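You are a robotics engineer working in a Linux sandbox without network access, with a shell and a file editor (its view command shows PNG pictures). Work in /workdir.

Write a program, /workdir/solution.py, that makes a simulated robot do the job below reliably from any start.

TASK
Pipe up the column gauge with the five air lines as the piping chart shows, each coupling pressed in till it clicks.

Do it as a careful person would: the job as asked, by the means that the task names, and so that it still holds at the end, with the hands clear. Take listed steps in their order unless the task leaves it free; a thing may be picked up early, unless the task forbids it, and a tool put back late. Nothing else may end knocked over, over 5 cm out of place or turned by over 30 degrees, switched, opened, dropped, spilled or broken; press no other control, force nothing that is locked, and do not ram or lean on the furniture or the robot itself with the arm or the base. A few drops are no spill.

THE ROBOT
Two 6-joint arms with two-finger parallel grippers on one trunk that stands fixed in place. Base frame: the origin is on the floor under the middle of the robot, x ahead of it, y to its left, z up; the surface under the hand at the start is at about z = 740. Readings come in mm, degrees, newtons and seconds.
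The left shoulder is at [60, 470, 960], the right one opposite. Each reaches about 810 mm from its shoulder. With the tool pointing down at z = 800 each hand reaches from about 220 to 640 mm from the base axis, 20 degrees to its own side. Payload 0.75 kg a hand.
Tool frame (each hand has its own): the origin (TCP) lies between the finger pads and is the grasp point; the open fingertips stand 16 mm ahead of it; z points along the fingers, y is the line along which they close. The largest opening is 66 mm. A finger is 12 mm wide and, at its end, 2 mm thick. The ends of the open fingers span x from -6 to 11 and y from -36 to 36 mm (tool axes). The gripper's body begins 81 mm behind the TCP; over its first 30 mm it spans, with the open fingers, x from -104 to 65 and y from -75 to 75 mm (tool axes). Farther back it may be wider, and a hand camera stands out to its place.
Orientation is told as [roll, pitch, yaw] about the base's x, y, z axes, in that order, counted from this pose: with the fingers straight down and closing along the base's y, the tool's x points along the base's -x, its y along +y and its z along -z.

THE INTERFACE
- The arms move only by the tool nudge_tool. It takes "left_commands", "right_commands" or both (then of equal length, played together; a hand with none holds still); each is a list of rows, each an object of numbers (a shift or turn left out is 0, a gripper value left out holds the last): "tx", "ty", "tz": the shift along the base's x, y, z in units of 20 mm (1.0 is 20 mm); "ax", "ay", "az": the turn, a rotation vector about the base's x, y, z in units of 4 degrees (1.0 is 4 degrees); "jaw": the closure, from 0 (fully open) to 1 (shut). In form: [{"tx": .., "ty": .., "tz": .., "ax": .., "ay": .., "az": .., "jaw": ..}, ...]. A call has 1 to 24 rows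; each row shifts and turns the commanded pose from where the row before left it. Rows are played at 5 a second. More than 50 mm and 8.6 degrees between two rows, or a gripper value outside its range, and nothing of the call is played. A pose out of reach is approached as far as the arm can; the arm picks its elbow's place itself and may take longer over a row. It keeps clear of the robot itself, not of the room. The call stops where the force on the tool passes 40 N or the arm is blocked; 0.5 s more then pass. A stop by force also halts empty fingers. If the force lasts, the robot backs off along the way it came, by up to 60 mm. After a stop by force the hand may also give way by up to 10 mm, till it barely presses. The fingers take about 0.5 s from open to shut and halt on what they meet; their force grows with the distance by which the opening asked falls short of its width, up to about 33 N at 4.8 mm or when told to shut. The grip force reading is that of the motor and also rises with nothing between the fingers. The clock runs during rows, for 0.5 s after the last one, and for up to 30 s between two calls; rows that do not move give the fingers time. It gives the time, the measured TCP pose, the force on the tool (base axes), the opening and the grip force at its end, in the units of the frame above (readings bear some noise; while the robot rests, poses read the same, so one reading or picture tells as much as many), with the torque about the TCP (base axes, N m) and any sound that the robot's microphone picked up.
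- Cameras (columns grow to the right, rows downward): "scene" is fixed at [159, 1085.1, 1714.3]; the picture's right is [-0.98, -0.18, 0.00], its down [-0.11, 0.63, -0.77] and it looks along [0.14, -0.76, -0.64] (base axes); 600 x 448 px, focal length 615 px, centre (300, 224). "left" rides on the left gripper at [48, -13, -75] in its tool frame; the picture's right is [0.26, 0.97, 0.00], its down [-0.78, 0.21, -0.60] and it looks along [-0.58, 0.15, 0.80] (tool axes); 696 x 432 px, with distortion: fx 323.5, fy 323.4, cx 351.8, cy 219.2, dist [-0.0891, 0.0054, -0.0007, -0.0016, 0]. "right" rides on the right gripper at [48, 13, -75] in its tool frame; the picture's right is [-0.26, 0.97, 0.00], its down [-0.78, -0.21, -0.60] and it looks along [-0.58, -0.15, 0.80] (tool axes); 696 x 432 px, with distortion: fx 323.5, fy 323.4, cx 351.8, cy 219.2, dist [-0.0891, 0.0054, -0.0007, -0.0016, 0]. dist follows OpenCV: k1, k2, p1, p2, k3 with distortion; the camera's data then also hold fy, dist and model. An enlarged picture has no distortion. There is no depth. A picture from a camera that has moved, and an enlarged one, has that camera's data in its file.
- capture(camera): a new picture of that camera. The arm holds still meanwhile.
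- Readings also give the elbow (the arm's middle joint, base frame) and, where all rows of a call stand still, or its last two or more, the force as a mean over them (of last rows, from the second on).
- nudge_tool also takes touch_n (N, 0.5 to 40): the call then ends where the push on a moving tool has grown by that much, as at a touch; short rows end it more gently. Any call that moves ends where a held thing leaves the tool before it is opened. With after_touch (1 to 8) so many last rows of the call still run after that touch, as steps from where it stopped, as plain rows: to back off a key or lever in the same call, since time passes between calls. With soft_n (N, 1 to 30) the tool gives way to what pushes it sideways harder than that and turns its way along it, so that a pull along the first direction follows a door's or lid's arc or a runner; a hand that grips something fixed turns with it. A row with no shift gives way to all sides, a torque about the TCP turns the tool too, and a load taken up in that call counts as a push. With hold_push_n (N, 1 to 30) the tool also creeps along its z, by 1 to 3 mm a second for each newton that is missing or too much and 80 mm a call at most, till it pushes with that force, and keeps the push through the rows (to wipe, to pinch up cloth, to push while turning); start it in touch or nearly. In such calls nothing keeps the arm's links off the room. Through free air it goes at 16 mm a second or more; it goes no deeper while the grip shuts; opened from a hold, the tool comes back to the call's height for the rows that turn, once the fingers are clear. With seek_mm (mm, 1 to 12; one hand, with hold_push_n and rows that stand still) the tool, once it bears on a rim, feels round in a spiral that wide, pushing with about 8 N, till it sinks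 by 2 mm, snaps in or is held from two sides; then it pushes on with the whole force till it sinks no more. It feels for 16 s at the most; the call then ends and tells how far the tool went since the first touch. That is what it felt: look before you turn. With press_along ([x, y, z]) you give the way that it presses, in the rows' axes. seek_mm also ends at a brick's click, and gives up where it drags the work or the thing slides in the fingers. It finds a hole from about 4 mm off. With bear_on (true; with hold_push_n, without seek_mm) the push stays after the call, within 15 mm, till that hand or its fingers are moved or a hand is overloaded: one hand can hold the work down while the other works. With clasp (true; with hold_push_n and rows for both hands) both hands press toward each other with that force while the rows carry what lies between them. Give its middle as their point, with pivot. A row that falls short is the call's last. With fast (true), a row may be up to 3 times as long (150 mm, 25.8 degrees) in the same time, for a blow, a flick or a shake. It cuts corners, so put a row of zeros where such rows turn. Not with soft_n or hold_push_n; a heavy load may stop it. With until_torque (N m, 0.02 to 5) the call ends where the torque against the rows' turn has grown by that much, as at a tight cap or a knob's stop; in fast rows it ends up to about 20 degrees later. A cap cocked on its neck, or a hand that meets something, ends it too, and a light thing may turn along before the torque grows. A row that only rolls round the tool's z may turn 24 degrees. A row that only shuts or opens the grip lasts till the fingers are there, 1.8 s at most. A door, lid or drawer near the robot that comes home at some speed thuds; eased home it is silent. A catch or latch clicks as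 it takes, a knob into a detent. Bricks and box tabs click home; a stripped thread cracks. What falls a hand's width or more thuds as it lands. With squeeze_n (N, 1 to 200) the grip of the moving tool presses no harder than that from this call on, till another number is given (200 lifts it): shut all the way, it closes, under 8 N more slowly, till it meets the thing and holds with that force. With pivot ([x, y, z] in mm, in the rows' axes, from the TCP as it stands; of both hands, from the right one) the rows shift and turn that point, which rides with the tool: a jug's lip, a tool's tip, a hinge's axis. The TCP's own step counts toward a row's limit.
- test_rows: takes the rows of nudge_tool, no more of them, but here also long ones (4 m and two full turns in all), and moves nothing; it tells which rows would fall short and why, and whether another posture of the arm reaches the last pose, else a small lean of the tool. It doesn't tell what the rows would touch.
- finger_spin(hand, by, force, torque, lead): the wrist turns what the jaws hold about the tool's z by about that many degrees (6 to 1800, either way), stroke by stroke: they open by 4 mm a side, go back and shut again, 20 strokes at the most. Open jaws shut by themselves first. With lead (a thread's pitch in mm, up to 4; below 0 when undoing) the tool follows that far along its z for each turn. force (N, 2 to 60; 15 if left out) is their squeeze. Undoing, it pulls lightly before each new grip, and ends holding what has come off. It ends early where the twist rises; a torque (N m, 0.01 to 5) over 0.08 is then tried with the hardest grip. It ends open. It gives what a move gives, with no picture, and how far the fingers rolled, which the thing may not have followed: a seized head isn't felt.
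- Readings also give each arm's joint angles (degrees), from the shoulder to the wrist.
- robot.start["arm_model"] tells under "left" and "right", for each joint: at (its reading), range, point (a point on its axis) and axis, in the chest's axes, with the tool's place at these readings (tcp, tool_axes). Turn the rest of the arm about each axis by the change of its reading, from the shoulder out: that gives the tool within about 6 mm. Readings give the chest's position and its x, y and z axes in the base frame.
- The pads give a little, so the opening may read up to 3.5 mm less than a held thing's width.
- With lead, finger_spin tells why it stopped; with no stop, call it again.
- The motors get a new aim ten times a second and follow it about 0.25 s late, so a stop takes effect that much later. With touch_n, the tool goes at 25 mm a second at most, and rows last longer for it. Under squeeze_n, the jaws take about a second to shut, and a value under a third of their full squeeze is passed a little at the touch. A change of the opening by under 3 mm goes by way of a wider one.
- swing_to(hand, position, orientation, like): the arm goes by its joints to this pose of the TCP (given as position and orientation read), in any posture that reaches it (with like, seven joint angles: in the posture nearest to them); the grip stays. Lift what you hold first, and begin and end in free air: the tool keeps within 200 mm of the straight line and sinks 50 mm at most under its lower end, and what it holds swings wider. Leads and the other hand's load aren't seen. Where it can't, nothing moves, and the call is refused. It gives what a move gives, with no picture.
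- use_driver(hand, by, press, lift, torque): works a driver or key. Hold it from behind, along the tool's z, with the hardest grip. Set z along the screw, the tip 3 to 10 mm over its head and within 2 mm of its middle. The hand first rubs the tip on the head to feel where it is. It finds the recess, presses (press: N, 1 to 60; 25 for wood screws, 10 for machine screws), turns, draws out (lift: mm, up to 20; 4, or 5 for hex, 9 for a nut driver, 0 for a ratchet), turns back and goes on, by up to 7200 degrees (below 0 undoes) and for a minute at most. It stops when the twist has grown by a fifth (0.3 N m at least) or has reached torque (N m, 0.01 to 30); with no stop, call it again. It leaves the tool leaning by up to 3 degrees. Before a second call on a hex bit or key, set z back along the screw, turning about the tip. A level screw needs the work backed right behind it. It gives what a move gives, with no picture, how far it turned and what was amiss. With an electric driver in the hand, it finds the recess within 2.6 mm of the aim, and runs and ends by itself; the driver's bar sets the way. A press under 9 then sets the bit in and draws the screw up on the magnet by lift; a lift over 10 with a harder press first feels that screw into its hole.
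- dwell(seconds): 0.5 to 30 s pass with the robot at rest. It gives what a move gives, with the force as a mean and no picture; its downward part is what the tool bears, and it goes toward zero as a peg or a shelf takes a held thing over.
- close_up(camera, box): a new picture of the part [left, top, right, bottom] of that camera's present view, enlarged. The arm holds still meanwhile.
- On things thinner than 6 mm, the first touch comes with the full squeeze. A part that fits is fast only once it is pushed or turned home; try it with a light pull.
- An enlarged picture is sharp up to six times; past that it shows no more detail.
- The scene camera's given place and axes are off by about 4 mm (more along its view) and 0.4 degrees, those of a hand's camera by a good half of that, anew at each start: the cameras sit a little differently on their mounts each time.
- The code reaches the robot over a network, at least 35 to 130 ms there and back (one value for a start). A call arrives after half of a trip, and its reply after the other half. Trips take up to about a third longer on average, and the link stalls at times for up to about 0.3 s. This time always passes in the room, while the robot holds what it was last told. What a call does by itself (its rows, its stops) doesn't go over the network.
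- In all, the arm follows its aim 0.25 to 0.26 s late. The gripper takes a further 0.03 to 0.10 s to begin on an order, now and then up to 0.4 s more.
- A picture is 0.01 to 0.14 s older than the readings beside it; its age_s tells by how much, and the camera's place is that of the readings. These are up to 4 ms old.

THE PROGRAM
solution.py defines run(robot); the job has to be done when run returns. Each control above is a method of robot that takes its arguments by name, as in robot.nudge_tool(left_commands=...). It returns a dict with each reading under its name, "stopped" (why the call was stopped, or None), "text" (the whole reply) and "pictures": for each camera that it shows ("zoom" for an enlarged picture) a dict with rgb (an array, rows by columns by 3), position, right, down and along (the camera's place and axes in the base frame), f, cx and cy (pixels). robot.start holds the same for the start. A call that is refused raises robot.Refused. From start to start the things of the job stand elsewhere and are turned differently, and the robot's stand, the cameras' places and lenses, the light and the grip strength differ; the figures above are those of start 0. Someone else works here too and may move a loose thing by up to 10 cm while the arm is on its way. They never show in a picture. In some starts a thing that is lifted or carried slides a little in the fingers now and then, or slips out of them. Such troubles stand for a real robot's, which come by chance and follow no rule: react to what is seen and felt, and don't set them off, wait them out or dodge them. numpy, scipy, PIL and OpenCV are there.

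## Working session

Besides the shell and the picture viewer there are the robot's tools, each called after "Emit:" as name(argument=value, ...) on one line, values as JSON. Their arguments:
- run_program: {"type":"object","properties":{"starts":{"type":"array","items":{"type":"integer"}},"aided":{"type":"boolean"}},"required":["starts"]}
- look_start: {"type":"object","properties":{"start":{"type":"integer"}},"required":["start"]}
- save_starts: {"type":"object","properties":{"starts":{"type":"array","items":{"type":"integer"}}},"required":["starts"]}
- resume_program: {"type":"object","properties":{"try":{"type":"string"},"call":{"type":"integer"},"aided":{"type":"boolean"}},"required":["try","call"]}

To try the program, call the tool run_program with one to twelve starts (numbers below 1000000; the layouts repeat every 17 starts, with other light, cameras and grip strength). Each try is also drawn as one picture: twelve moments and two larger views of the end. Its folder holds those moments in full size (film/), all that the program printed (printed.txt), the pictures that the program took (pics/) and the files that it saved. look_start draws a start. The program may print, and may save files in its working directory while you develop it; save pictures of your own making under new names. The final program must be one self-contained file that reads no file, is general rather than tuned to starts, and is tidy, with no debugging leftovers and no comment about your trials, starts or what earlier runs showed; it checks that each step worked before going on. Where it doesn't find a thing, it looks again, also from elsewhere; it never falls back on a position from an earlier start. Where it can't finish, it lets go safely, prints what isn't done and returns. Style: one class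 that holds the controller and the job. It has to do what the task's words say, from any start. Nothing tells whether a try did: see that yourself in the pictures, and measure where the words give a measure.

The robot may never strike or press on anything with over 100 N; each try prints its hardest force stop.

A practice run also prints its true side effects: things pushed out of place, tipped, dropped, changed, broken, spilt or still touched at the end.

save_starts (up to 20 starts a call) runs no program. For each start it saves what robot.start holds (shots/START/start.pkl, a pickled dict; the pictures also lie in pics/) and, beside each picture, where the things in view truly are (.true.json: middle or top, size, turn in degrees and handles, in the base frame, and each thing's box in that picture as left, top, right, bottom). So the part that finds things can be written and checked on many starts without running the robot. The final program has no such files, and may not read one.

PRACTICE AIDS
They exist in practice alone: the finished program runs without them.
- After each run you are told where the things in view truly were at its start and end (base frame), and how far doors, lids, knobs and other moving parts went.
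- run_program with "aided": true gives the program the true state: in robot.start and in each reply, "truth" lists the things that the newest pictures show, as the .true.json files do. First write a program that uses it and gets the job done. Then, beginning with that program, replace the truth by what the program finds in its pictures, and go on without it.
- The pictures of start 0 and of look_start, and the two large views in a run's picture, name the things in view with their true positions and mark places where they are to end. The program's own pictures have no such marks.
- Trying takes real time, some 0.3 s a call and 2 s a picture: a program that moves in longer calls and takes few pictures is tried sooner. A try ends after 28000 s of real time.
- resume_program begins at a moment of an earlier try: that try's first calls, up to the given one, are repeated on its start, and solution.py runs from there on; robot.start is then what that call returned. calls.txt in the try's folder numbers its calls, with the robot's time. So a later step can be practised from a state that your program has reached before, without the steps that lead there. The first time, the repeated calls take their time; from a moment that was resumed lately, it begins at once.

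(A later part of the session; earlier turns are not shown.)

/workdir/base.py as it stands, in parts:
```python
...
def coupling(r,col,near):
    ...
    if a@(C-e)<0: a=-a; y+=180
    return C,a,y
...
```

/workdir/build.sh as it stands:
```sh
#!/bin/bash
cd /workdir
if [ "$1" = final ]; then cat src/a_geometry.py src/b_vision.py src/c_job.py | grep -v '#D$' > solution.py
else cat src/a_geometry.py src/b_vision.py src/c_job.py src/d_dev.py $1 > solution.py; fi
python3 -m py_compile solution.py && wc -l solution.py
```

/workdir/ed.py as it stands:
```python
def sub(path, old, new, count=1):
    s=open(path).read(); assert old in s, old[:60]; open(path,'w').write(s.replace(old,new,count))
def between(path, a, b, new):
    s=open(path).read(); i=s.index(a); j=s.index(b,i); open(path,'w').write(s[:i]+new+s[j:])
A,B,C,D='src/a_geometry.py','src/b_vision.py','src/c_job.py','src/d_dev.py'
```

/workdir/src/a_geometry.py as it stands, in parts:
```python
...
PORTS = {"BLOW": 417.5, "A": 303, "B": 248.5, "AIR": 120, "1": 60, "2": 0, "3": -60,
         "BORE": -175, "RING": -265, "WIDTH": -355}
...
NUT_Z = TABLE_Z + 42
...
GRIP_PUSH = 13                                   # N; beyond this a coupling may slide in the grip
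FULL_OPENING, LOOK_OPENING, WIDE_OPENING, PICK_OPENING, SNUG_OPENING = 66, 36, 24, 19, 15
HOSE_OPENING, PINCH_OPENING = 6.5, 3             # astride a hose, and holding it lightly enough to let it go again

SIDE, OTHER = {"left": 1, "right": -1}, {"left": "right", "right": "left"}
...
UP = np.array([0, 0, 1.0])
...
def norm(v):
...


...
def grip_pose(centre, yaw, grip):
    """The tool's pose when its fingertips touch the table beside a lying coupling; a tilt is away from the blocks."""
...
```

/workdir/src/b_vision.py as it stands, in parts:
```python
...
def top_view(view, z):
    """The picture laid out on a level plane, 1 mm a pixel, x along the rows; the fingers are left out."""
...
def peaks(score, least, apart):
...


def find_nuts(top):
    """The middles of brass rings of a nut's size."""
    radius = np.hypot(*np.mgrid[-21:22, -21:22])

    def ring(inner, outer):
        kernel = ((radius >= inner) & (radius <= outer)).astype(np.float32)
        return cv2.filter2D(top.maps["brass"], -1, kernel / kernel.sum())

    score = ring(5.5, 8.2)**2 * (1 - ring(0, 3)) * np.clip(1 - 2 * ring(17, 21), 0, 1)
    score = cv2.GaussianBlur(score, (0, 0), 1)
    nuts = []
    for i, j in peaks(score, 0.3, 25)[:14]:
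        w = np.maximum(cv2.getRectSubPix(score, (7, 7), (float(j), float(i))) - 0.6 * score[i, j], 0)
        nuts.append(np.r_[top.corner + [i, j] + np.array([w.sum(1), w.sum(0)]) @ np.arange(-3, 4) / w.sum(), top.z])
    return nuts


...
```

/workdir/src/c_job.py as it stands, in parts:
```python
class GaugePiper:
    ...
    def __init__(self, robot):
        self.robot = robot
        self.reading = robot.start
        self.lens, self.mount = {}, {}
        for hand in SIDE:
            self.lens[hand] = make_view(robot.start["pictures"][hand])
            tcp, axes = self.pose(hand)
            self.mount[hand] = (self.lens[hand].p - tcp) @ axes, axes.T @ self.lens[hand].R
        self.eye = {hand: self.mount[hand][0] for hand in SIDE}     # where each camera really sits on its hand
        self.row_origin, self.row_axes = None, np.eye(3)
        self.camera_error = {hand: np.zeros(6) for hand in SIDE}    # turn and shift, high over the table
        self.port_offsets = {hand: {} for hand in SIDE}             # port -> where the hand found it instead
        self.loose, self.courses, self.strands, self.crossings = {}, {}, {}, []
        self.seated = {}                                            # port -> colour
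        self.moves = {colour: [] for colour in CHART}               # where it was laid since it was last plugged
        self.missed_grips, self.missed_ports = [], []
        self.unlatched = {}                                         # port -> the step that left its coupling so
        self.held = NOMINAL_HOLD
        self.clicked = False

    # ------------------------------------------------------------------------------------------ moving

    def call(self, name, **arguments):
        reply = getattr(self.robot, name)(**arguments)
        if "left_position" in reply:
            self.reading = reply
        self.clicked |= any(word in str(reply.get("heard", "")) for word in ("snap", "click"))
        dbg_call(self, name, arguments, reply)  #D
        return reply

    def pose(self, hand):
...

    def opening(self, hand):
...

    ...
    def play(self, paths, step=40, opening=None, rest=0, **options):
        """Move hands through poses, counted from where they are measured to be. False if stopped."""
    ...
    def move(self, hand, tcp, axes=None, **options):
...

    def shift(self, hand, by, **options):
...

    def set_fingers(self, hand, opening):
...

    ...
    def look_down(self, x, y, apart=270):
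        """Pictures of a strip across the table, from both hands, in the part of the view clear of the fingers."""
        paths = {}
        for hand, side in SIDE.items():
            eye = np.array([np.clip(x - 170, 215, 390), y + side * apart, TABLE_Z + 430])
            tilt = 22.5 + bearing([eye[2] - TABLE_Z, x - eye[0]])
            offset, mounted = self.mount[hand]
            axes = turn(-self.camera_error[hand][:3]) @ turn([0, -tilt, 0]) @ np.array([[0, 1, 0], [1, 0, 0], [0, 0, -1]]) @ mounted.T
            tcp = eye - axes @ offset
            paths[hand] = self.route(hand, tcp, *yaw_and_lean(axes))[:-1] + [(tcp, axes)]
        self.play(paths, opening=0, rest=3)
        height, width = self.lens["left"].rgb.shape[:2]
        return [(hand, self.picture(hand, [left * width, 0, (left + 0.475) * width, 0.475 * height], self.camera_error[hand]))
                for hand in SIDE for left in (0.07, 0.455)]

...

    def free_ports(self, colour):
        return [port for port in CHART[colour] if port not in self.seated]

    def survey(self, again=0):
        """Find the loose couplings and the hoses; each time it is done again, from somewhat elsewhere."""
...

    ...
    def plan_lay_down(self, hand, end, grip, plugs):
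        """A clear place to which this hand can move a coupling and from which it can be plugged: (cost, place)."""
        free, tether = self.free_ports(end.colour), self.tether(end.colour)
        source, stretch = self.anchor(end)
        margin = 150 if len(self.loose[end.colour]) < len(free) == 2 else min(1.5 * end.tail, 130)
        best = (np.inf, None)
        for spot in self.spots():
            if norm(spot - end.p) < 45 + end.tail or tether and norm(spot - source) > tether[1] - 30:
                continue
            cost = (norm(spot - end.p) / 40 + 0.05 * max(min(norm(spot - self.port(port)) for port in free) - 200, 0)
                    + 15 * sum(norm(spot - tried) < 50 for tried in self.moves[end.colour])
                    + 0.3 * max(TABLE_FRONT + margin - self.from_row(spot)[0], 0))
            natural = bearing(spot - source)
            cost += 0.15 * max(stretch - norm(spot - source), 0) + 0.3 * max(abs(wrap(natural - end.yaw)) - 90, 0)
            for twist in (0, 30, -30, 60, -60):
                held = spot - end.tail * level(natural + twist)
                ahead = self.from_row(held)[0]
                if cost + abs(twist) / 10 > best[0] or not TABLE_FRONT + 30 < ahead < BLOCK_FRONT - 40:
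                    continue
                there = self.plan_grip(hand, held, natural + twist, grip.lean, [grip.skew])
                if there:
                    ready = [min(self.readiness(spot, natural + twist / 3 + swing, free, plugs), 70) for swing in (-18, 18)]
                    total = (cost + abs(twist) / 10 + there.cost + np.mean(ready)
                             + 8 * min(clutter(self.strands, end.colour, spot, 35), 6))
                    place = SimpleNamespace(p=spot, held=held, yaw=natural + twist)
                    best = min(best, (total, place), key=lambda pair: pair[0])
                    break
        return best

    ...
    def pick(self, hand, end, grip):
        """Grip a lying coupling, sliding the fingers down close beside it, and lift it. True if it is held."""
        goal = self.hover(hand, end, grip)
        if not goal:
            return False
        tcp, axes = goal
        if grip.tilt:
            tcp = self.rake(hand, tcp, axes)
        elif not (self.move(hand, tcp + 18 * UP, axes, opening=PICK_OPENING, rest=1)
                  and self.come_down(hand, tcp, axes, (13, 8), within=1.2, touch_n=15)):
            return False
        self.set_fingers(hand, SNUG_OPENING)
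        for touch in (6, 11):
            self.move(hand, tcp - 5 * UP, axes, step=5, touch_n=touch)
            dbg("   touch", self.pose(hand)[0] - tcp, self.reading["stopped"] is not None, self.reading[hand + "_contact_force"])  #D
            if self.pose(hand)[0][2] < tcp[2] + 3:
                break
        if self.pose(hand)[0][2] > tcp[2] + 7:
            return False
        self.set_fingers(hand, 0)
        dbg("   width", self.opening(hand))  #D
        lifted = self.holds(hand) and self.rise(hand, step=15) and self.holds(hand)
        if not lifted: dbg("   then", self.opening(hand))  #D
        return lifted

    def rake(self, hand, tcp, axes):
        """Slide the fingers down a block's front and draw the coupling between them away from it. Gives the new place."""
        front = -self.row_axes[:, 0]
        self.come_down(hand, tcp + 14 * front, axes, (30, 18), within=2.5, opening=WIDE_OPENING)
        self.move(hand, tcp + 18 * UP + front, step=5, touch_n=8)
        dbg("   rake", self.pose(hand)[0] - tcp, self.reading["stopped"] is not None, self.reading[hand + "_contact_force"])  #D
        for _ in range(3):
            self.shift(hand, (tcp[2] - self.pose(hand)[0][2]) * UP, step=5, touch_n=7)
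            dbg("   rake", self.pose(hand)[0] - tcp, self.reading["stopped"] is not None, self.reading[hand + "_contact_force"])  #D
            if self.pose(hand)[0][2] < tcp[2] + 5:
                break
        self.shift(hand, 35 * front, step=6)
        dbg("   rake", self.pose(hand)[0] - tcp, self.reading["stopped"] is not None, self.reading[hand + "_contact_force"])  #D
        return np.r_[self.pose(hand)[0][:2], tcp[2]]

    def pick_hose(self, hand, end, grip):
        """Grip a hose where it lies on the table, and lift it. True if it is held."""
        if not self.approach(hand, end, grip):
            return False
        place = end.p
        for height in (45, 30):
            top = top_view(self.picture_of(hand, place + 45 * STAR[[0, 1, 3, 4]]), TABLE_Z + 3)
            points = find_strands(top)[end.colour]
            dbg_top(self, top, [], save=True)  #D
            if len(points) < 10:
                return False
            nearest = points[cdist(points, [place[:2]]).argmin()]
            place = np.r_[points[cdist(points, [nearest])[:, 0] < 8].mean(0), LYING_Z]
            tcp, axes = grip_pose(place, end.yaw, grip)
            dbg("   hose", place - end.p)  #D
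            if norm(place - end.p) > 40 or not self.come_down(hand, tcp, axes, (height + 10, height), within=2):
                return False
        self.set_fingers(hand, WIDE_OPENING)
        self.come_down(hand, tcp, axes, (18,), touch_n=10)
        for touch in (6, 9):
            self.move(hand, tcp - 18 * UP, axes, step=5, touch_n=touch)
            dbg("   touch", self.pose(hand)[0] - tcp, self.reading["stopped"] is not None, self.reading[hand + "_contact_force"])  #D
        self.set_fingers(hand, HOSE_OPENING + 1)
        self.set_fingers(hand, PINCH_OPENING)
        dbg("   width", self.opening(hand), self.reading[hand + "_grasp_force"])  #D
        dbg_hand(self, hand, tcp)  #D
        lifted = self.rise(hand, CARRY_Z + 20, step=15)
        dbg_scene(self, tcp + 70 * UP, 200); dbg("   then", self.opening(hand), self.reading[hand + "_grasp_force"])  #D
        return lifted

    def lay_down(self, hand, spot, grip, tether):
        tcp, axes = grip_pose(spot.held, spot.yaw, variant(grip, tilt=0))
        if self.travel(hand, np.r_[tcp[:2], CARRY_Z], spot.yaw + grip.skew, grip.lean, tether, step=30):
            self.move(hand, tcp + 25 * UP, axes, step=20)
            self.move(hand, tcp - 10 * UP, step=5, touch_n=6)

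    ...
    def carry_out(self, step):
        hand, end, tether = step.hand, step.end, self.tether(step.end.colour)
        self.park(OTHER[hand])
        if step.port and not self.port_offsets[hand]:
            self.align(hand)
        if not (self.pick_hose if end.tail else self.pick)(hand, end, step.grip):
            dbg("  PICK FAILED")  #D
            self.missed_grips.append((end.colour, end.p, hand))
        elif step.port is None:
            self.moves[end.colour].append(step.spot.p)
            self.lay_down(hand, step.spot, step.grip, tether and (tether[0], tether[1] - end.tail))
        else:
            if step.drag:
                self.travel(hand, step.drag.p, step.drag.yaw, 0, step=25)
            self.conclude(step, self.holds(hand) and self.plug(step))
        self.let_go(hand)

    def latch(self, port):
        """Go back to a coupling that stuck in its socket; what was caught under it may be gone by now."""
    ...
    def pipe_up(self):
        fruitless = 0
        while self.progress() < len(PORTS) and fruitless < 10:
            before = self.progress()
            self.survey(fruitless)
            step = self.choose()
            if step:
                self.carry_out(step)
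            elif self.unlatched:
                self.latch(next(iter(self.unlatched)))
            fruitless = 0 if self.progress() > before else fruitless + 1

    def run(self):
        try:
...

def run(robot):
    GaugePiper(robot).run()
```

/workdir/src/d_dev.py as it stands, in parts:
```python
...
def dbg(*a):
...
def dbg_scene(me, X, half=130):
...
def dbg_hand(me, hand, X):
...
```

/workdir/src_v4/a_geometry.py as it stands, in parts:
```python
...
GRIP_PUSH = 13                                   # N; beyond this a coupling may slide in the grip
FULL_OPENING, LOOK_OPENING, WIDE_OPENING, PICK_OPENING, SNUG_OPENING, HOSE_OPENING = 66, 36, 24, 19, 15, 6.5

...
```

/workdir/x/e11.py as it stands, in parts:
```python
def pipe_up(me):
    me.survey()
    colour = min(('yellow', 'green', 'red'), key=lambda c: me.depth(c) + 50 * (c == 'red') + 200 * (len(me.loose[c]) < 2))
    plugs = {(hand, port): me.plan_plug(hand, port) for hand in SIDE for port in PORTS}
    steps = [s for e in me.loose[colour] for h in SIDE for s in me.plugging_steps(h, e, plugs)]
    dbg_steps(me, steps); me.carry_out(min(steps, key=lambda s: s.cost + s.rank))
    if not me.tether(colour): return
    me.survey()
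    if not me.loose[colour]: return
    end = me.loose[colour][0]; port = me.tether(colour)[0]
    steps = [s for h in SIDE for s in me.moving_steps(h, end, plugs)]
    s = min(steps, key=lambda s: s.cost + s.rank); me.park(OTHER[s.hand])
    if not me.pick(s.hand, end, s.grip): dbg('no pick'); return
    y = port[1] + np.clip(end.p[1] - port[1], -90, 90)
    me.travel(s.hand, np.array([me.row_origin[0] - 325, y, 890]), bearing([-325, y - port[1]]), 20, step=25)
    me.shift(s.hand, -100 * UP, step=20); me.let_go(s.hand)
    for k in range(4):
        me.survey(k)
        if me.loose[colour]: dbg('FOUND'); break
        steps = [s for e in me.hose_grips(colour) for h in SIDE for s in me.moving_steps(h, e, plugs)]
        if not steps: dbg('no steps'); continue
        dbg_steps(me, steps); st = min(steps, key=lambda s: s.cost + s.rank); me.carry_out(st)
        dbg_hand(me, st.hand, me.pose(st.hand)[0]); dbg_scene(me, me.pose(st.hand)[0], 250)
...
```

View /workdir/v/m.jpg

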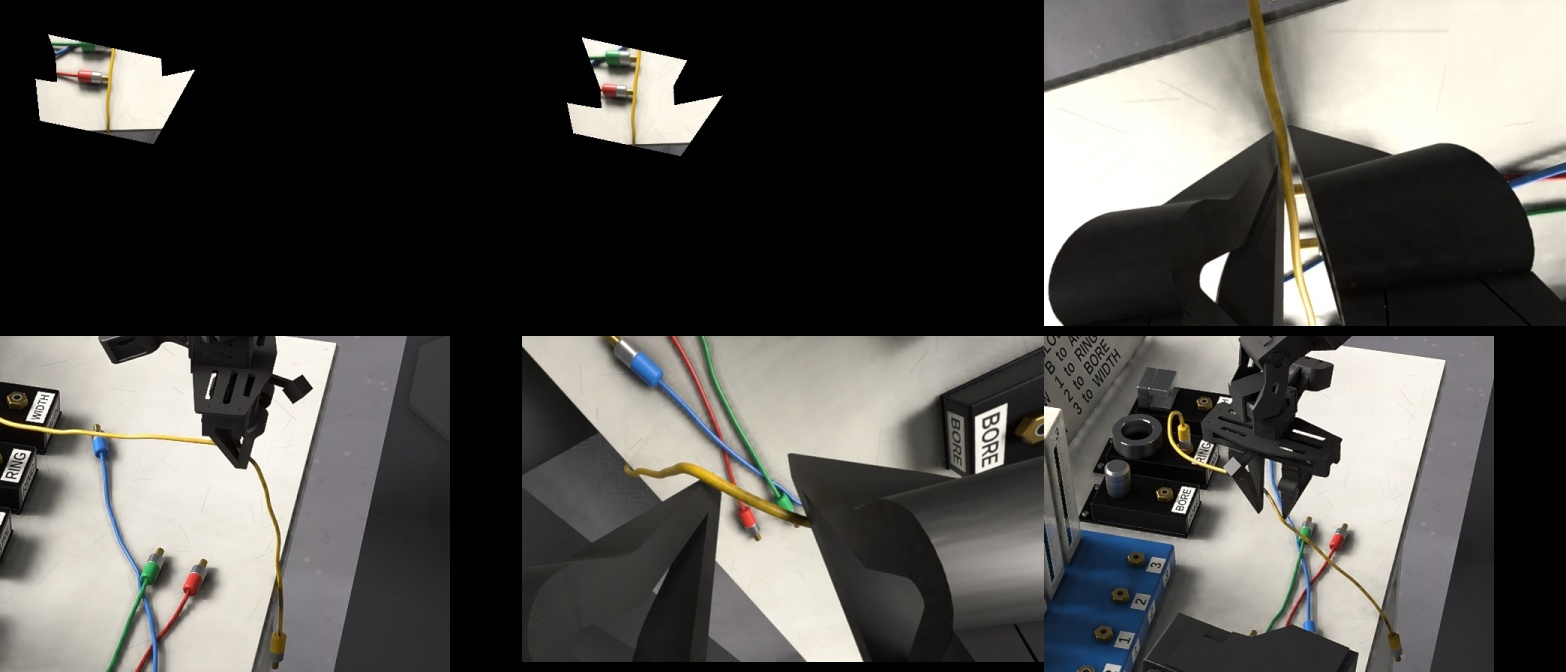

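```bash
cd /workdir; cat > p_tmp.py <<'EOF'
from ed import *
sub(A, """FULL_OPENING, LOOK_OPENING, WIDE_OPENING, PICK_OPENING, SNUG_OPENING = 66, 36, 24, 19, 15
HOSE_OPENING, PINCH_OPENING = 6.5, 3             # astride a hose, and holding it lightly enough to let it go again""",
"FULL_OPENING, LOOK_OPENING, WIDE_OPENING, PICK_OPENING, SNUG_OPENING, HOSE_OPENING = 66, 36, 24, 19, 15, 6.5")
between(C, """        self.set_fingers(hand, HOSE_OPENING + 1)""", "    def lay_down(", '''        self.set_fingers(hand, 0)
        dbg("   width", self.opening(hand))  #D
        dbg_hand(self, hand, tcp)  #D
        return self.opening(hand) < HOSE_OPENING

    def swing_hose(self, hand, end, spot, grip):
        """Lift a gripped hose till its tail hangs free, swing it over the table and lower it there, all gently."""
        (start, start_axes), (tcp, axes) = self.pose(hand), grip_pose(spot.held, spot.yaw, grip)
        lift, tether = np.clip(end.tail + 15, 120, 250) * UP, self.tether(end.colour)
        for p, R in ((start + lift, start_axes), (tcp + lift, axes), (tcp + 25 * UP, axes)):
            if tether:
                out = p - tether[0]
                room = np.sqrt(max((tether[1] - end.tail - 20)**2 - out[2]**2, 120**2))
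                p[:2] -= out[:2] * max(1 - room / norm(out[:2]), 0)
            done = self.move(hand, p, R, step=15, touch_n=20)
            dbg("   swing", done, self.pose(hand)[0] - p, self.reading[hand + "_contact_force"]); dbg_scene(self, p - 50 * UP, 280)  #D
            if not done:
                break
        self.set_fingers(hand, FULL_OPENING)
        self.shift(hand, 130 * UP, step=15, touch_n=20)

''')
sub(C, '''"""Grip a hose where it lies on the table, and lift it. True if it is held."""''', '''"""Grip a hose where it lies on the table. True if the fingers have shut on nothing thicker."""''')
between(C, """        elif step.port is None:
            self.moves""", "        else:\n            if step.drag", """        elif step.port is None:
            self.moves[end.colour].append(step.spot.p)
            if end.tail:
                return self.swing_hose(hand, end, step.spot, step.grip)
            self.lay_down(hand, step.spot, step.grip, tether)
""")
sub(C, "            for twist in (0, 30, -30, 60, -60):", "            for twist in (0, 20, -20) if end.tail else (0, 30, -30, 60, -60):")
sub(C, "        self.play(paths, opening=0, rest=3)\n", "        self.play(paths)\n        self.play({hand: [] for hand in SIDE}, opening=0, rest=3)\n")
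sub(C, "        self.clicked = False\n\n    # ---", "        self.clicked = self.popped = False\n\n    # ---")
sub(C, """        self.clicked |= any(word in str(reply.get("heard", "")) for word in ("snap", "click"))
""", """        heard = str(reply.get("heard", ""))
        self.clicked |= "snap" in heard or "click" in heard
        self.popped |= "pop" in heard
""")
sub(C, "    def free_ports(self, colour):", '''    def check_seated(self):
        """Look along the row of ports: one whose open socket shows has lost its coupling."""
        self.popped = False
        for _, view in self.look_down(*(self.row_origin[:2] + [0, 30]), 230):
            dbg_seated(self, view)  #D
            for nut, port in product(find_nuts(top_view(view, NUT_Z)), PORTS):
                if norm(nut - self.port(port)) < 20:
                    self.seated.pop(port, None)
                    self.unlatched.pop(port, None)

    def free_ports(self, colour):''')
sub(C, """                self.latch(next(iter(self.unlatched)))
""", """                self.latch(next(iter(self.unlatched)))
            if self.popped:
                self.check_seated()
""")
sub(B, "    score = cv2.GaussianBlur(score, (0, 0), 1)\n", "    score = cv2.GaussianBlur(score, (0, 0), 1)\n    top.score = score  #D\n")
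sub(D, "def run(robot):", '''def dbg_seated(me, view):
    top = top_view(view, NUT_Z); find_nuts(top); out = []
    for port in PORTS:
        i, j = (me.port(port)[:2] - top.corner).astype(int)
        if 20 < i < top.seen.shape[0] - 20 and 20 < j < top.seen.shape[1] - 20 and top.seen[i, j]:
            out.append('%s%s:%.2f' % (port, '*' * (port in me.seated), top.score[i - 20:i + 21, j - 20:j + 21].max()))
    dbg('SEATED', *out)
def run(robot):''')
sub(D, "        me.survey()\n        dbg('RESULT', len(me.seated), 'misses', len(me.missed_grips), len(me.missed_ports)); print('RESULT', len(me.seated),", "        n = len(me.seated); me.check_seated(); me.survey()\n        dbg('RESULT', n, len(me.seated), 'misses', len(me.missed_grips), len(me.missed_ports)); print('RESULT', n, len(me.seated),")
EOF
python3 p_tmp.py; rm p_tmp.py; ./build.sh
```

```text
1717 solution.py
```

```bash
cd /workdir; python3 - <<'EOF'
s=open('x/e11.py').read()
s=s[:s.index('_init = ')]
s=s.replace("        me.survey(k)\n","        if me.popped: me.check_seated()\n        me.survey(k)\n")
open('x/e11.py','w').write(s)
EOF
./build.sh x/e11.py
```

```text
1745 solution.py
```

Emit:
run_program(starts=[204,205,207,208,210,215,212], aided=true)

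```text
start 204: the program ran to its end; ended at 131 s after 105 calls; force stops 0; side effects: none; picture: runs/035_start204/film.png
truly, at the start (base frame, mm): black air line middle [349.0, 240.0, 743.0]; black coupling middle [378.0, 409.0, 747.0], turned -12.0 degrees; black coupling middle [321.0, 71.0, 747.0], turned -12.0 degrees; blue air line middle [350.0, -181.0, 743.0]; blue coupling middle [328.0, -2.0, 747.0], turned 10.0 degrees; blue coupling middle [378.0, -359.0, 747.0], turned 2.0 degrees; yellow air line middle [421.0, -67.0, 742.0]; yellow coupling middle [441.0, 213.0, 747.0], turned -6.0 degrees; yellow coupling middle [411.0, -346.0, 747.0], turned -10.0 degrees; red air line middle [349.0, 23.0, 743.0]; red coupling middle [362.0, 234.0, 747.0], turned -7.0 degrees; red coupling middle [320.0, -185.0, 747.0], turned -99.0 degrees; green air line middle [439.0, 55.0, 744.0]; green coupling middle [482.0, 293.0, 747.0], turned -9.0 degrees; green coupling middle [280.0, -1.0, 747.0], turned 141.0 degrees
truly, at the end (base frame, mm): black air line middle [349.0, 240.0, 743.0]; black coupling middle [378.0, 409.0, 747.0], turned -12.0 degrees; black coupling middle [321.0, 71.0, 747.0], turned -12.0 degrees; blue air line middle [349.0, -181.0, 743.0]; blue coupling middle [329.0, -2.0, 747.0], turned 2.0 degrees; blue coupling middle [378.0, -360.0, 747.0], turned 97.0 degrees; yellow air line middle [420.0, -67.0, 742.0]; yellow coupling middle [444.0, 213.0, 747.0], turned 140.0 degrees; yellow coupling middle [414.0, -347.0, 747.0], turned 6.0 degrees; red air line middle [348.0, 23.0, 744.0]; red coupling middle [364.0, 234.0, 747.0], turned -2.0 degrees; red coupling middle [324.0, -187.0, 747.0], turned 176.0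 degrees; green air line middle [445.0, -236.0, 763.0]; green coupling middle [420.0, -91.0, 747.0], turned -176.0 degrees; green coupling middle [322.0, -263.0, 747.0], turned 130.0 degrees
Not done: the black line is not in port BLOW or A.
Not done: the blue line is not in port B or AIR.
Not done: the yellow line is not in port 1 or RING.
Not done: the red line is not in port 2 or BORE.
Not done: the green line is not in port 3 or WIDTH.
RESULT 0 0 misses 0 1

start 205: the program ran to its end; ended at 243 s after 211 calls; force stops 1, the hardest at 40 N; side effects: none; picture: runs/035_start205/film.png
truly, at the start (base frame, mm): black air line middle [364.0, 326.0, 744.0]; black coupling middle [377.0, 497.0, 747.0], turned -5.0 degrees; black coupling middle [335.0, 158.0, 747.0], turned -27.0 degrees; blue air line middle [323.0, 1.0, 743.0]; blue coupling middle [289.0, 179.0, 747.0], turned 9.0 degrees; blue coupling middle [357.0, -177.0, 747.0], turned 9.0 degrees; yellow air line middle [432.0, 27.0, 742.0]; yellow coupling middle [468.0, 306.0, 747.0], turned -12.0 degrees; yellow coupling middle [397.0, -252.0, 747.0], turned -12.0 degrees; red air line middle [416.0, 214.0, 744.0]; red coupling middle [452.0, 422.0, 747.0], turned -14.0 degrees; red coupling middle [358.0, 12.0, 747.0], turned -61.0 degrees; green air line middle [380.0, 174.0, 742.0]; green coupling middle [331.0, 439.0, 747.0], turned 3.0 degrees; green coupling middle [405.0, -95.0, 747.0], turned 0.0 degrees
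truly, at the end (base frame, mm): black air line middle [364.0, 326.0, 744.0]; black coupling middle [377.0, 497.0, 747.0], turned -2.0 degrees; black coupling middle [335.0, 158.0, 747.0], turned -24.0 degrees; blue air line middle [324.0, -5.0, 743.0]; blue coupling middle [291.0, 173.0, 747.0], turned -169.0 degrees; blue coupling middle [359.0, -184.0, 747.0], turned 13.0 degrees; yellow air line middle [455.0, 8.0, 786.0]; yellow coupling middle [540.0, 140.0, 789.0], turned 8.0 degrees; yellow coupling middle [413.0, 100.0, 750.0], turned -8.0 degrees; red air line middle [401.0, 215.0, 744.0]; red coupling middle [395.0, 423.0, 747.0], turned 12.0 degrees; red coupling middle [352.0, 11.0, 747.0], turned 163.0 degrees; green air line middle [380.0, 173.0, 742.0]; green coupling middle [331.0, 439.0, 747.0], turned 3.0 degrees; green coupling middle [402.0, -95.0, 747.0], turned 173.0 degrees
Not done: the black line is not in port BLOW or A.
Not done: the blue line is not in port B or AIR.
Not done: the yellow line is not in port RING.
Not done: the red line is not in port 2 or BORE.
Not done: the green line is not in port 3 or WIDTH.
RESULT 1 0 misses 0 0

start 207: the program ran to its end; ended at 178 s after 151 calls; force stops 0; side effects: none; picture: runs/035_start207/film.png
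truly, at the start (base frame, mm): black air line middle [414.0, 229.0, 743.0]; black coupling middle [453.0, 395.0, 747.0], turned -15.0 degrees; black coupling middle [375.0, 62.0, 747.0], turned -16.0 degrees; blue air line middle [427.0, -252.0, 743.0]; blue coupling middle [480.0, -79.0, 747.0], turned -19.0 degrees; blue coupling middle [371.0, -425.0, 747.0], turned -26.0 degrees; yellow air line middle [509.0, -159.0, 742.0]; yellow coupling middle [517.0, 122.0, 747.0], turned -4.0 degrees; yellow coupling middle [500.0, -441.0, 747.0], turned -4.0 degrees; red air line middle [419.0, -29.0, 743.0]; red coupling middle [428.0, 182.0, 747.0], turned -2.0 degrees; red coupling middle [391.0, -237.0, 747.0], turned -16.0 degrees; green air line middle [448.0, -51.0, 743.0]; green coupling middle [468.0, 220.0, 747.0], turned -5.0 degrees; green coupling middle [430.0, -321.0, 747.0], turned -8.0 degrees
truly, at the end (base frame, mm): black air line middle [414.0, 229.0, 743.0]; black coupling middle [453.0, 395.0, 747.0], turned -15.0 degrees; black coupling middle [375.0, 62.0, 747.0], turned -16.0 degrees; blue air line middle [425.0, -259.0, 743.0]; blue coupling middle [475.0, -86.0, 747.0], turned -26.0 degrees; blue coupling middle [369.0, -430.0, 747.0], turned 115.0 degrees; yellow air line middle [563.0, -290.0, 771.0]; yellow coupling middle [492.0, -77.0, 747.0], turned 176.0 degrees; yellow coupling middle [590.0, -385.0, 789.0], turned 160.0 degrees; red air line middle [419.0, -29.0, 743.0]; red coupling middle [428.0, 182.0, 747.0], turned -2.0 degrees; red coupling middle [391.0, -237.0, 747.0], turned -16.0 degrees; green air line middle [446.0, -51.0, 743.0]; green coupling middle [468.0, 220.0, 747.0], turned 19.0 degrees; green coupling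 middle [431.0, -322.0, 747.0], turned 151.0 degrees
Not done: the black line is not in port BLOW or A.
Not done: the blue line is not in port B or AIR.
Not done: the yellow line is not in port 1.
Not done: the red line is not in port 2 or BORE.
Not done: the green line is not in port 3 or WIDTH.
RESULT 1 0 misses 0 0

start 208: the program ran to its end; ended at 246 s after 218 calls; force stops 0; side effects: none; picture: runs/035_start208/film.png
truly, at the start (base frame, mm): black air line middle [385.0, 362.0, 743.0]; black coupling middle [408.0, 532.0, 747.0], turned -10.0 degrees; black coupling middle [363.0, 192.0, 747.0], turned -10.0 degrees; blue air line middle [409.0, -147.0, 743.0]; blue coupling middle [382.0, 33.0, 747.0], turned 2.0 degrees; blue coupling middle [431.0, -327.0, 747.0], turned -1.0 degrees; yellow air line middle [497.0, 90.0, 742.0]; yellow coupling middle [507.0, 372.0, 747.0], turned -5.0 degrees; yellow coupling middle [488.0, -191.0, 747.0], turned -4.0 degrees; red air line middle [414.0, 46.0, 743.0]; red coupling middle [418.0, 256.0, 747.0], turned -8.0 degrees; red coupling middle [382.0, -159.0, 747.0], turned -108.0 degrees; green air line middle [447.0, 51.0, 742.0]; green coupling middle [464.0, 322.0, 747.0], turned -4.0 degrees; green coupling middle [430.0, -220.0, 747.0], turned -3.0 degrees
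truly, at the end (base frame, mm): black air line middle [385.0, 362.0, 743.0]; black coupling middle [408.0, 532.0, 747.0], turned -10.0 degrees; black coupling middle [363.0, 192.0, 747.0], turned -10.0 degrees; blue air line middle [410.0, -147.0, 743.0]; blue coupling middle [382.0, 33.0, 747.0], turned 169.0 degrees; blue coupling middle [431.0, -327.0, 747.0], turned 31.0 degrees; yellow air line middle [505.0, -40.0, 777.0]; yellow coupling middle [371.0, -2.0, 747.0], turned 180.0 degrees; yellow coupling middle [590.0, -235.0, 789.0], turned 174.0 degrees; red air line middle [415.0, 46.0, 743.0]; red coupling middle [418.0, 256.0, 747.0], turned 13.0 degrees; red coupling middle [385.0, -160.0, 747.0], turned -180.0 degrees; green air line middle [444.0, 51.0, 742.0]; green coupling middle [464.0, 320.0, 747.0], turned 165.0 degrees; green coupling middle [432.0, -220.0, 747.0], turned -9.0 degrees
Not done: the black line is not in port BLOW or A.
Not done: the blue line is not in port B or AIR.
Not done: the yellow line is not in port 1.
Not done: the red line is not in port 2 or BORE.
Not done: the green line is not in port 3 or WIDTH.
RESULT 1 0 misses 0 0

start 210: the program ran to its end; ended at 234 s after 206 calls; force stops 0; side effects: none; picture: runs/035_start210/film.png
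truly, at the start (base frame, mm): black air line middle [354.0, 314.0, 743.0]; black coupling middle [342.0, 485.0, 747.0], turned 2.0 degrees; black coupling middle [367.0, 142.0, 747.0], turned 2.0 degrees; blue air line middle [433.0, -286.0, 745.0]; blue coupling middle [538.0, -141.0, 747.0], turned -51.0 degrees; blue coupling middle [357.0, -450.0, 747.0], turned -20.0 degrees; yellow air line middle [466.0, 0.0, 742.0]; yellow coupling middle [495.0, 280.0, 747.0], turned -4.0 degrees; yellow coupling middle [447.0, -281.0, 747.0], turned 7.0 degrees; red air line middle [410.0, 41.0, 743.0]; red coupling middle [421.0, 253.0, 747.0], turned -4.0 degrees; red coupling middle [398.0, -170.0, 747.0], turned -4.0 degrees; green air line middle [437.0, 118.0, 742.0]; green coupling middle [436.0, 389.0, 747.0], turned -3.0 degrees; green coupling middle [437.0, -154.0, 747.0], turned -3.0 degrees
truly, at the end (base frame, mm): black air line middle [354.0, 314.0, 743.0]; black coupling middle [342.0, 485.0, 747.0], turned 2.0 degrees; black coupling middle [367.0, 142.0, 747.0], turned 2.0 degrees; blue air line middle [431.0, -283.0, 744.0]; blue coupling middle [490.0, -112.0, 747.0], turned -27.0 degrees; blue coupling middle [366.0, -452.0, 747.0], turned 154.0 degrees; yellow air line middle [467.0, 0.0, 742.0]; yellow coupling middle [495.0, 280.0, 747.0], turned -6.0 degrees; yellow coupling middle [447.0, -281.0, 747.0], turned 140.0 degrees; red air line middle [396.0, 22.0, 743.0]; red coupling middle [411.0, 230.0, 747.0], turned 1.0 degrees; red coupling middle [397.0, -188.0, 747.0], turned 81.0 degrees; green air line middle [521.0, -129.0, 775.0]; green coupling middle [382.0, -71.0, 747.0], turned 160.0 degrees; green coupling middle [590.0,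 -325.0, 789.0], turned 158.0 degrees
Not done: the black line is not in port BLOW or A.
Not done: the blue line is not in port B or AIR.
Not done: the yellow line is not in port 1 or RING.
Not done: the red line is not in port 2 or BORE.
Not done: the green line is not in port 3.
RESULT 1 0 misses 0 0

start 215: the program ran to its end; ended at 232 s after 201 calls; force stops 0; side effects: none; picture: runs/035_start215/film.png
truly, at the start (base frame, mm): black air line middle [432.0, 253.0, 743.0]; black coupling middle [443.0, 425.0, 747.0], turned -6.0 degrees; black coupling middle [421.0, 82.0, 747.0], turned -6.0 degrees; blue air line middle [383.0, -253.0, 744.0]; blue coupling middle [320.0, -83.0, 747.0], turned -77.0 degrees; blue coupling middle [447.0, -422.0, 747.0], turned 17.0 degrees; yellow air line middle [450.0, -11.0, 742.0]; yellow coupling middle [448.0, 270.0, 747.0], turned -2.0 degrees; yellow coupling middle [452.0, -293.0, 747.0], turned -2.0 degrees; red air line middle [347.0, -43.0, 743.0]; red coupling middle [351.0, 169.0, 747.0], turned -5.0 degrees; red coupling middle [327.0, -252.0, 747.0], turned -6.0 degrees; green air line middle [377.0, 14.0, 743.0]; green coupling middle [385.0, 286.0, 747.0], turned -4.0 degrees; green coupling middle [366.0, -257.0, 747.0], turned -155.0 degrees
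truly, at the end (base frame, mm): black air line middle [432.0, 253.0, 743.0]; black coupling middle [443.0, 425.0, 747.0], turned -6.0 degrees; black coupling middle [421.0, 82.0, 747.0], turned -6.0 degrees; blue air line middle [384.0, -253.0, 744.0]; blue coupling middle [320.0, -83.0, 747.0], turned -163.0 degrees; blue coupling middle [453.0, -421.0, 747.0], turned 20.0 degrees; yellow air line middle [421.0, -186.0, 784.0]; yellow coupling middle [415.0, -140.0, 747.0], turned -174.0 degrees; yellow coupling middle [540.0, -335.0, 789.0], turned 167.0 degrees; red air line middle [347.0, -42.0, 743.0]; red coupling middle [352.0, 169.0, 747.0], turned 23.0 degrees; red coupling middle [321.0, -251.0, 747.0], turned 94.0 degrees; green air line middle [379.0, 14.0, 743.0]; green coupling middle [383.0, 285.0, 747.0], turned -3.0 degrees; green coupling middle [359.0, -255.0, 747.0], turned 168.0 degrees
Not done: the black line is not in port BLOW or A.
Not done: the blue line is not in port B or AIR.
Not done: the yellow line is not in port 1.
Not done: the red line is not in port 2 or BORE.
Not done: the green line is not in port 3 or WIDTH.
RESULT 1 0 misses 0 0

start 212: the program ran to its end; ended at 213 s after 179 calls; force stops 0; side effects: none; picture: runs/035_start212/film.png
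truly, at the start (base frame, mm): black air line middle [304.0, 216.0, 744.0]; black coupling middle [318.0, 387.0, 747.0], turned -5.0 degrees; black coupling middle [272.0, 49.0, 747.0], turned -109.0 degrees; blue air line middle [330.0, -295.0, 743.0]; blue coupling middle [316.0, -114.0, 747.0], turned 2.0 degrees; blue coupling middle [344.0, -476.0, 747.0], turned 2.0 degrees; yellow air line middle [474.0, 49.0, 742.0]; yellow coupling middle [481.0, 331.0, 747.0], turned -4.0 degrees; yellow coupling middle [467.0, -232.0, 747.0], turned -4.0 degrees; red air line middle [316.0, -52.0, 743.0]; red coupling middle [293.0, 158.0, 747.0], turned 22.0 degrees; red coupling middle [341.0, -262.0, 747.0], turned 8.0 degrees; green air line middle [412.0, 58.0, 742.0]; green coupling middle [422.0, 330.0, 747.0], turned -5.0 degrees; green coupling middle [401.0, -213.0, 747.0], turned -5.0 degrees
truly, at the end (base frame, mm): black air line middle [302.0, 216.0, 746.0]; black coupling middle [314.0, 387.0, 747.0], turned -4.0 degrees; black coupling middle [274.0, 48.0, 747.0], turned 167.0 degrees; blue air line middle [332.0, -295.0, 743.0]; blue coupling middle [317.0, -114.0, 747.0], turned 18.0 degrees; blue coupling middle [346.0, -476.0, 747.0], turned 7.0 degrees; yellow air line middle [435.0, -182.0, 766.0]; yellow coupling middle [478.0, 4.0, 747.0], turned -78.0 degrees; yellow coupling middle [540.0, -285.0, 789.0], turned 168.0 degrees; red air line middle [316.0, -52.0, 743.0]; red coupling middle [288.0, 158.0, 747.0], turned 4.0 degrees; red coupling middle [341.0, -262.0, 747.0], turned 46.0 degrees; green air line middle [413.0, 58.0, 742.0]; green coupling middle [422.0, 330.0, 747.0], turned -8.0 degrees; green coupling middle [424.0, -212.0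, 747.0], turned 13.0 degrees
Not done: the black line is not in port BLOW or A.
Not done: the blue line is not in port B or AIR.
Not done: the yellow line is not in port 1.
Not done: the red line is not in port 2 or BORE.
Not done: the green line is not in port 3 or WIDTH.
RESULT 1 1 misses 0 0
```

```bash
cd /workdir; for s in 204 205 207 208 210 215 212; do echo == $s; awk '/PINCH|FOUND|STEP.*tail [1-9]|swing|STOP|HEARD|then|width|travel|RESULT|FAILED|no |SEATED|Error/' runs/035_start$s/log.txt | cut -c1-150; done
```

```text
== 204
   width 13.1
  PLUG FAILED 13.0
SEATED A:0.20 B:0.77 AIR:0.82 1:0.86 2:0.83 3:0.77
SEATED BLOW:0.84 A:0.82 B:0.80
SEATED BORE:0.87 RING:0.89 WIDTH:0.90
SEATED AIR:0.82 1:0.84 2:0.85 3:0.86 BORE:0.88
RESULT 0 0 misses 0 1
== 205
   width 12.9
   width 12.6
   STOP call 141 stopped in row 4 (right hand): the force on the tool passed its limit at 40 N (the readings are from after the
STEP left yellow [291.3  89.3] -> (array([ 369.3, -210.3]), -96) cost 138.8 rank 40.0 lean 0 skew 0 tilt 0 tail 244
   width 0.0
   swing True [ 1.  -2.5  0.3] [-3.1, 4.7, -3.1]
   swing True [ 1.6  0.8 -1.6] [-3.8, 6.6, -2.1]
   swing True [-1.6 -0.8  6.1] [0.5, -1.1, 2.5]
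FOUND
SEATED B:0.83 AIR:0.81 1*:0.40 2:0.72 3:0.28
SEATED BLOW:0.82 A:0.86 B:0.82
SEATED BORE:0.83 RING:0.85 WIDTH:0.83
SEATED AIR:0.75 1:0.33 2:0.62 3:0.82 BORE:0.84
RESULT 1 0 misses 0 0
== 207
   width 12.6
   width 12.8
   STOP call 131 stopped in row 8 (right hand): the held thing left the tool; the commanded pose is now the measured one
   then 0.0
no pick
SEATED B:0.81 AIR:0.79 1:0.80 2:0.75 3:0.67 BORE:0.54
SEATED BLOW:0.81 A:0.82 B:0.80
SEATED BORE:0.74 RING*:0.48 WIDTH:0.86
SEATED AIR:0.71 1:0.79 2:0.82 3:0.84 BORE:0.87
RESULT 1 0 misses 0 0
== 208
   width 12.8
   width 12.8
   travel True [-21.   79.4  14.4] [ -0.4 -13.5  -0.9] [70.2, 62.8, 0.0, 16.0, 4.0, 107.8, 55.4]
STEP right yellow [ 334.4 -113.6] -> (array([341.8, 142.5]), 102) cost 87.9 rank 0.0 lean 0 skew 0 tilt 0 tail 195
   width 0.2
   swing True [  4.8  -0.8 -14.2] [1.4, -0.2, -3.6]
   swing True [12.3 -9.9 10. ] [-2.4, -8.5, -5.7]
   swing True [-12.   12.5   9.2] [0.7, 0.9, 1.8]
FOUND
SEATED B:0.80 AIR:0.80 1:0.81 2:0.82 3:0.67 BORE:0.13
SEATED BLOW:0.83 A:0.83 B:0.80
SEATED BORE:0.61 RING*:0.41 WIDTH:0.86
SEATED AIR:0.74 1:0.76 2:0.81 3:0.79 BORE:0.54
RESULT 1 0 misses 0 0
== 210
   width 12.7
   width 12.7
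   travel True [-45.1 156.1  17.6] [ -1.6 -16.1  -1.1] [72.8, 63.2, 0.0, 14.4, 1.9, 107.1, 57.1]
STEP right green [ 342.1 -167.5] -> (array([348. ,  60.1]), 123) cost 89.7 rank 0.0 lean 0 skew 0 tilt 0 tail 163
   width 0.0
   swing True [ 1.5 -1.  -9.9] [1.4, -0.6, -3.1]
   swing True [ 5.9 -3.5  6.9] [-4.3, -7.1, -2.9]
   swing True [-5.   4.9  7.4] [0.3, 0.7, 1.0]
FOUND
SEATED A:0.20 B:0.78 AIR:0.82 1:0.83 2:0.81 3:0.77 BORE:0.46
SEATED BLOW:0.86 A:0.81 B:0.76
SEATED BORE:0.81 RING:0.37 WIDTH*:0.38
SEATED AIR:0.79 1:0.83 2:0.85 3:0.86 BORE:0.80
RESULT 1 0 misses 0 0
== 215
   width 12.6
   width 12.4
STEP right yellow [ 288.4 -268.3] -> (array([397.7,  40.6]), 91) cost 79.8 rank 0.0 lean 0 skew 0 tilt 0 tail 200
   width 0.0
   swing True [ 1.2  0.8 -7.3] [0.4, 0.1, -2.5]
   swing True [ 0.4 -2.1  5.5] [-2.7, -3.0, -0.9]
   swing True [-0.1  2.4  3.1] [-0.4, 0.8, 1.6]
FOUND
SEATED B:0.79 AIR:0.78 1:0.85 2:0.83 3:0.75
SEATED BLOW:0.81 A:0.83 B:0.78
SEATED BORE:0.81 RING*:0.37 WIDTH:0.84
SEATED AIR:0.76 1:0.83 2:0.86 3:0.84 BORE:0.82
RESULT 1 0 misses 0 0
== 212
   width 13.1
   width 12.6
STEP right yellow [ 291.8 -242.8] -> (array([402.6, 171. ]), 87) cost 86.2 rank 0.0 lean 0 skew 0 tilt 0 tail 228
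   width 0.4
   swing True [ 0.9  5.  -9.6] [-0.8, 1.1, -2.8]
   swing True [ 1.8 -2.7  5.5] [-4.5, -4.6, -2.8]
   swing True [-0.5 -0.5  5.5] [0.3, -0.4, 1.2]
FOUND
SEATED B:0.83 AIR:0.84 1:0.85 2:0.85 3:0.80
SEATED BLOW:0.85 A:0.86 B:0.81
SEATED BORE:0.87 RING*:0.24 WIDTH:0.88
SEATED AIR:0.83 1:0.84 2:0.86 3:0.84 BORE:0.86
RESULT 1 1 misses 0 0
```

```bash
cd /workdir; cat > p_tmp.py <<'EOF'
from ed import *
sub(B, "def find_nuts(top):", "def find_nuts(top, least=0.3):")
sub(B, "peaks(score, 0.3, 25)[:14]", "peaks(score, least, 25)[:14]")
sub(C, "product(find_nuts(top_view(view, NUT_Z)), PORTS)", "product(find_nuts(top_view(view, NUT_Z), 0.65), PORTS)")
EOF
python3 p_tmp.py; rm p_tmp.py; cut -c1-170 runs/035_start204/log.txt | head -70; ls runs/035_start204
```

```text
EYE left 0.98 [-1.5  1.3  3. ]
EYE right 1.00 [1.2 0.4 2.5]
ROW [535.2 -19.3   0.4   3.   -1.   -3.1   0.5  -0.5   0.1  -0.7  -0.7   3.2  -0.5   0.5   2.3] [9, 8] 0.0 0.9
SURVEY call 22 t=12 real 40 bla(317,68,-98 s1.00 c28 e5) bla(370,406,80 s0.94 c30 e8) blu(377,-349,-82 s0.97 c27 e10) blu(326,-2,89 s0.95 c19 e2) yel(435,211,90 s1.00 c29
STEP right green [277.6  -2.2] -> WIDTH cost 24.2 rank 20.6 lean 33 skew 0 tilt 0 tail 0 az -19.6 ahead 130 drag [ 328.6 -510.7]
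   ALIGN right BORE
   nut 0.81 [ 9.4 -6.8 -1.8] [ 2.5 -3.  -1.7]
   port off [ 7.8 -5.7 -5.3] [ 7.8 -5.7 -5.3]
   nut 0.78 [-0.1  0.4  4.8] [ 3.1 -1.3 -2.1]
   port off [ 6.6 -5.  -1.9] [-1.2  0.7  3.4]
   lying 1.00 [ 0.2 -1.2  0. ]
   fit 0.82 [-0.7  0.4  0.4] -0.4
   down miss [1.  2.1 0.6] 0
   fit 0.78 [3.  1.3 0.9] -0.1
   down miss [-0.4 -0.   0.6] 1
   touch [ 0.9 -0.2  0.9] True [-2.0, -3.3, 1.0]
   width 13.1
   held 0.76 [ 6.1  0.2 13.9] [ 0.4 54.6 -0.2]
   nut 0.82 [-2.8 -0.3  2.3] [ 2.3 -0.8 -3.6]
   port off [ 3.3 -3.8 -0.3] [-3.3  1.2  1.7]
   down miss [-0.1 -1.7  0.8] 0
   drift 0.75 [ 0.1  0.  -0.1] [-0.1  0.2  0. ]
   nut 0.84 [ 1.2 -0.4 -0.4] [ 2.4 -1.1 -7. ]
   down miss [ 0.  -0.2  2.5] 3
      in [0.3 0.7 1.8] [-0.7  0.4  1. ]
      in [0.4 1.1 1.9] [-0.6  0.1  1.7]
      in [0.8 2.1 1.1] [0.  0.2 2.3]
      in [ 0.1  2.3 -1.1] [0.1 0.5 2.2]
      in [ 0.5  2.2 -1.4] [-1.8  0.4  5.2]
      in [ 0.4  1.9 -1.4] [1.2 0.6 8. ]
   seek False [ -5.8  -0.  -11.8] [ 0.8 -0.1  2.1]
      pr [ 0.4  0.1 -0.2] [-0.5 -0.   7.6]
      pr [ 0.3 -0.1 -0.4] [ 2.   0.1 12.1]
      pr [ 0.1 -0.2 -0.4] [ 1.7 -0.6 14.1]
   press False 3 [ 0.1 -0.2 -0.4] [ 1.7 -0.6 14.1]
   held 0.76 [ 5.8  0.3 10.7] [-0.1 77.   0.1]
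   socket [-14.9   4.5  -7.5] 21.6
   pulled [-3.6  0.1  4.8] [-0.3, 0.5, -2.2]
   held 0.91 [ 5.9  0.3 10.6] [ 0.  77.6 -0. ]
  PLUG FAILED 13.0
SEATED A:0.20 B:0.77 AIR:0.82 1:0.86 2:0.83 3:0.77
SEATED BLOW:0.84 A:0.82 B:0.80
SEATED BORE:0.87 RING:0.89 WIDTH:0.90
SEATED AIR:0.82 1:0.84 2:0.85 3:0.86 BORE:0.88
SURVEY call 105 t=131 real 273 bla(318,70,-98 s1.00 c27 e3) bla(370,405,79 s0.95 c30 e9) blu(376,-349,-80 s0.96 c30 e10) blu(326,2,90 s0.96 c15 e4) yel(438,212,87 s1.00 c
RESULT 0 0 misses 0 1
calls.txt
film
film.png
fit002.jpg
fit004.jpg
fit026.jpg
fit028.jpg
fit031.jpg
fit035.jpg
fit047.jpg
fit049.jpg
fit052.jpg
fit073.jpg
fit075.jpg
log.txt
map022.jpg
map105.jpg
pics
printed.txt
scene076.jpg
solution.py
state022.pkl
state105.pkl
```

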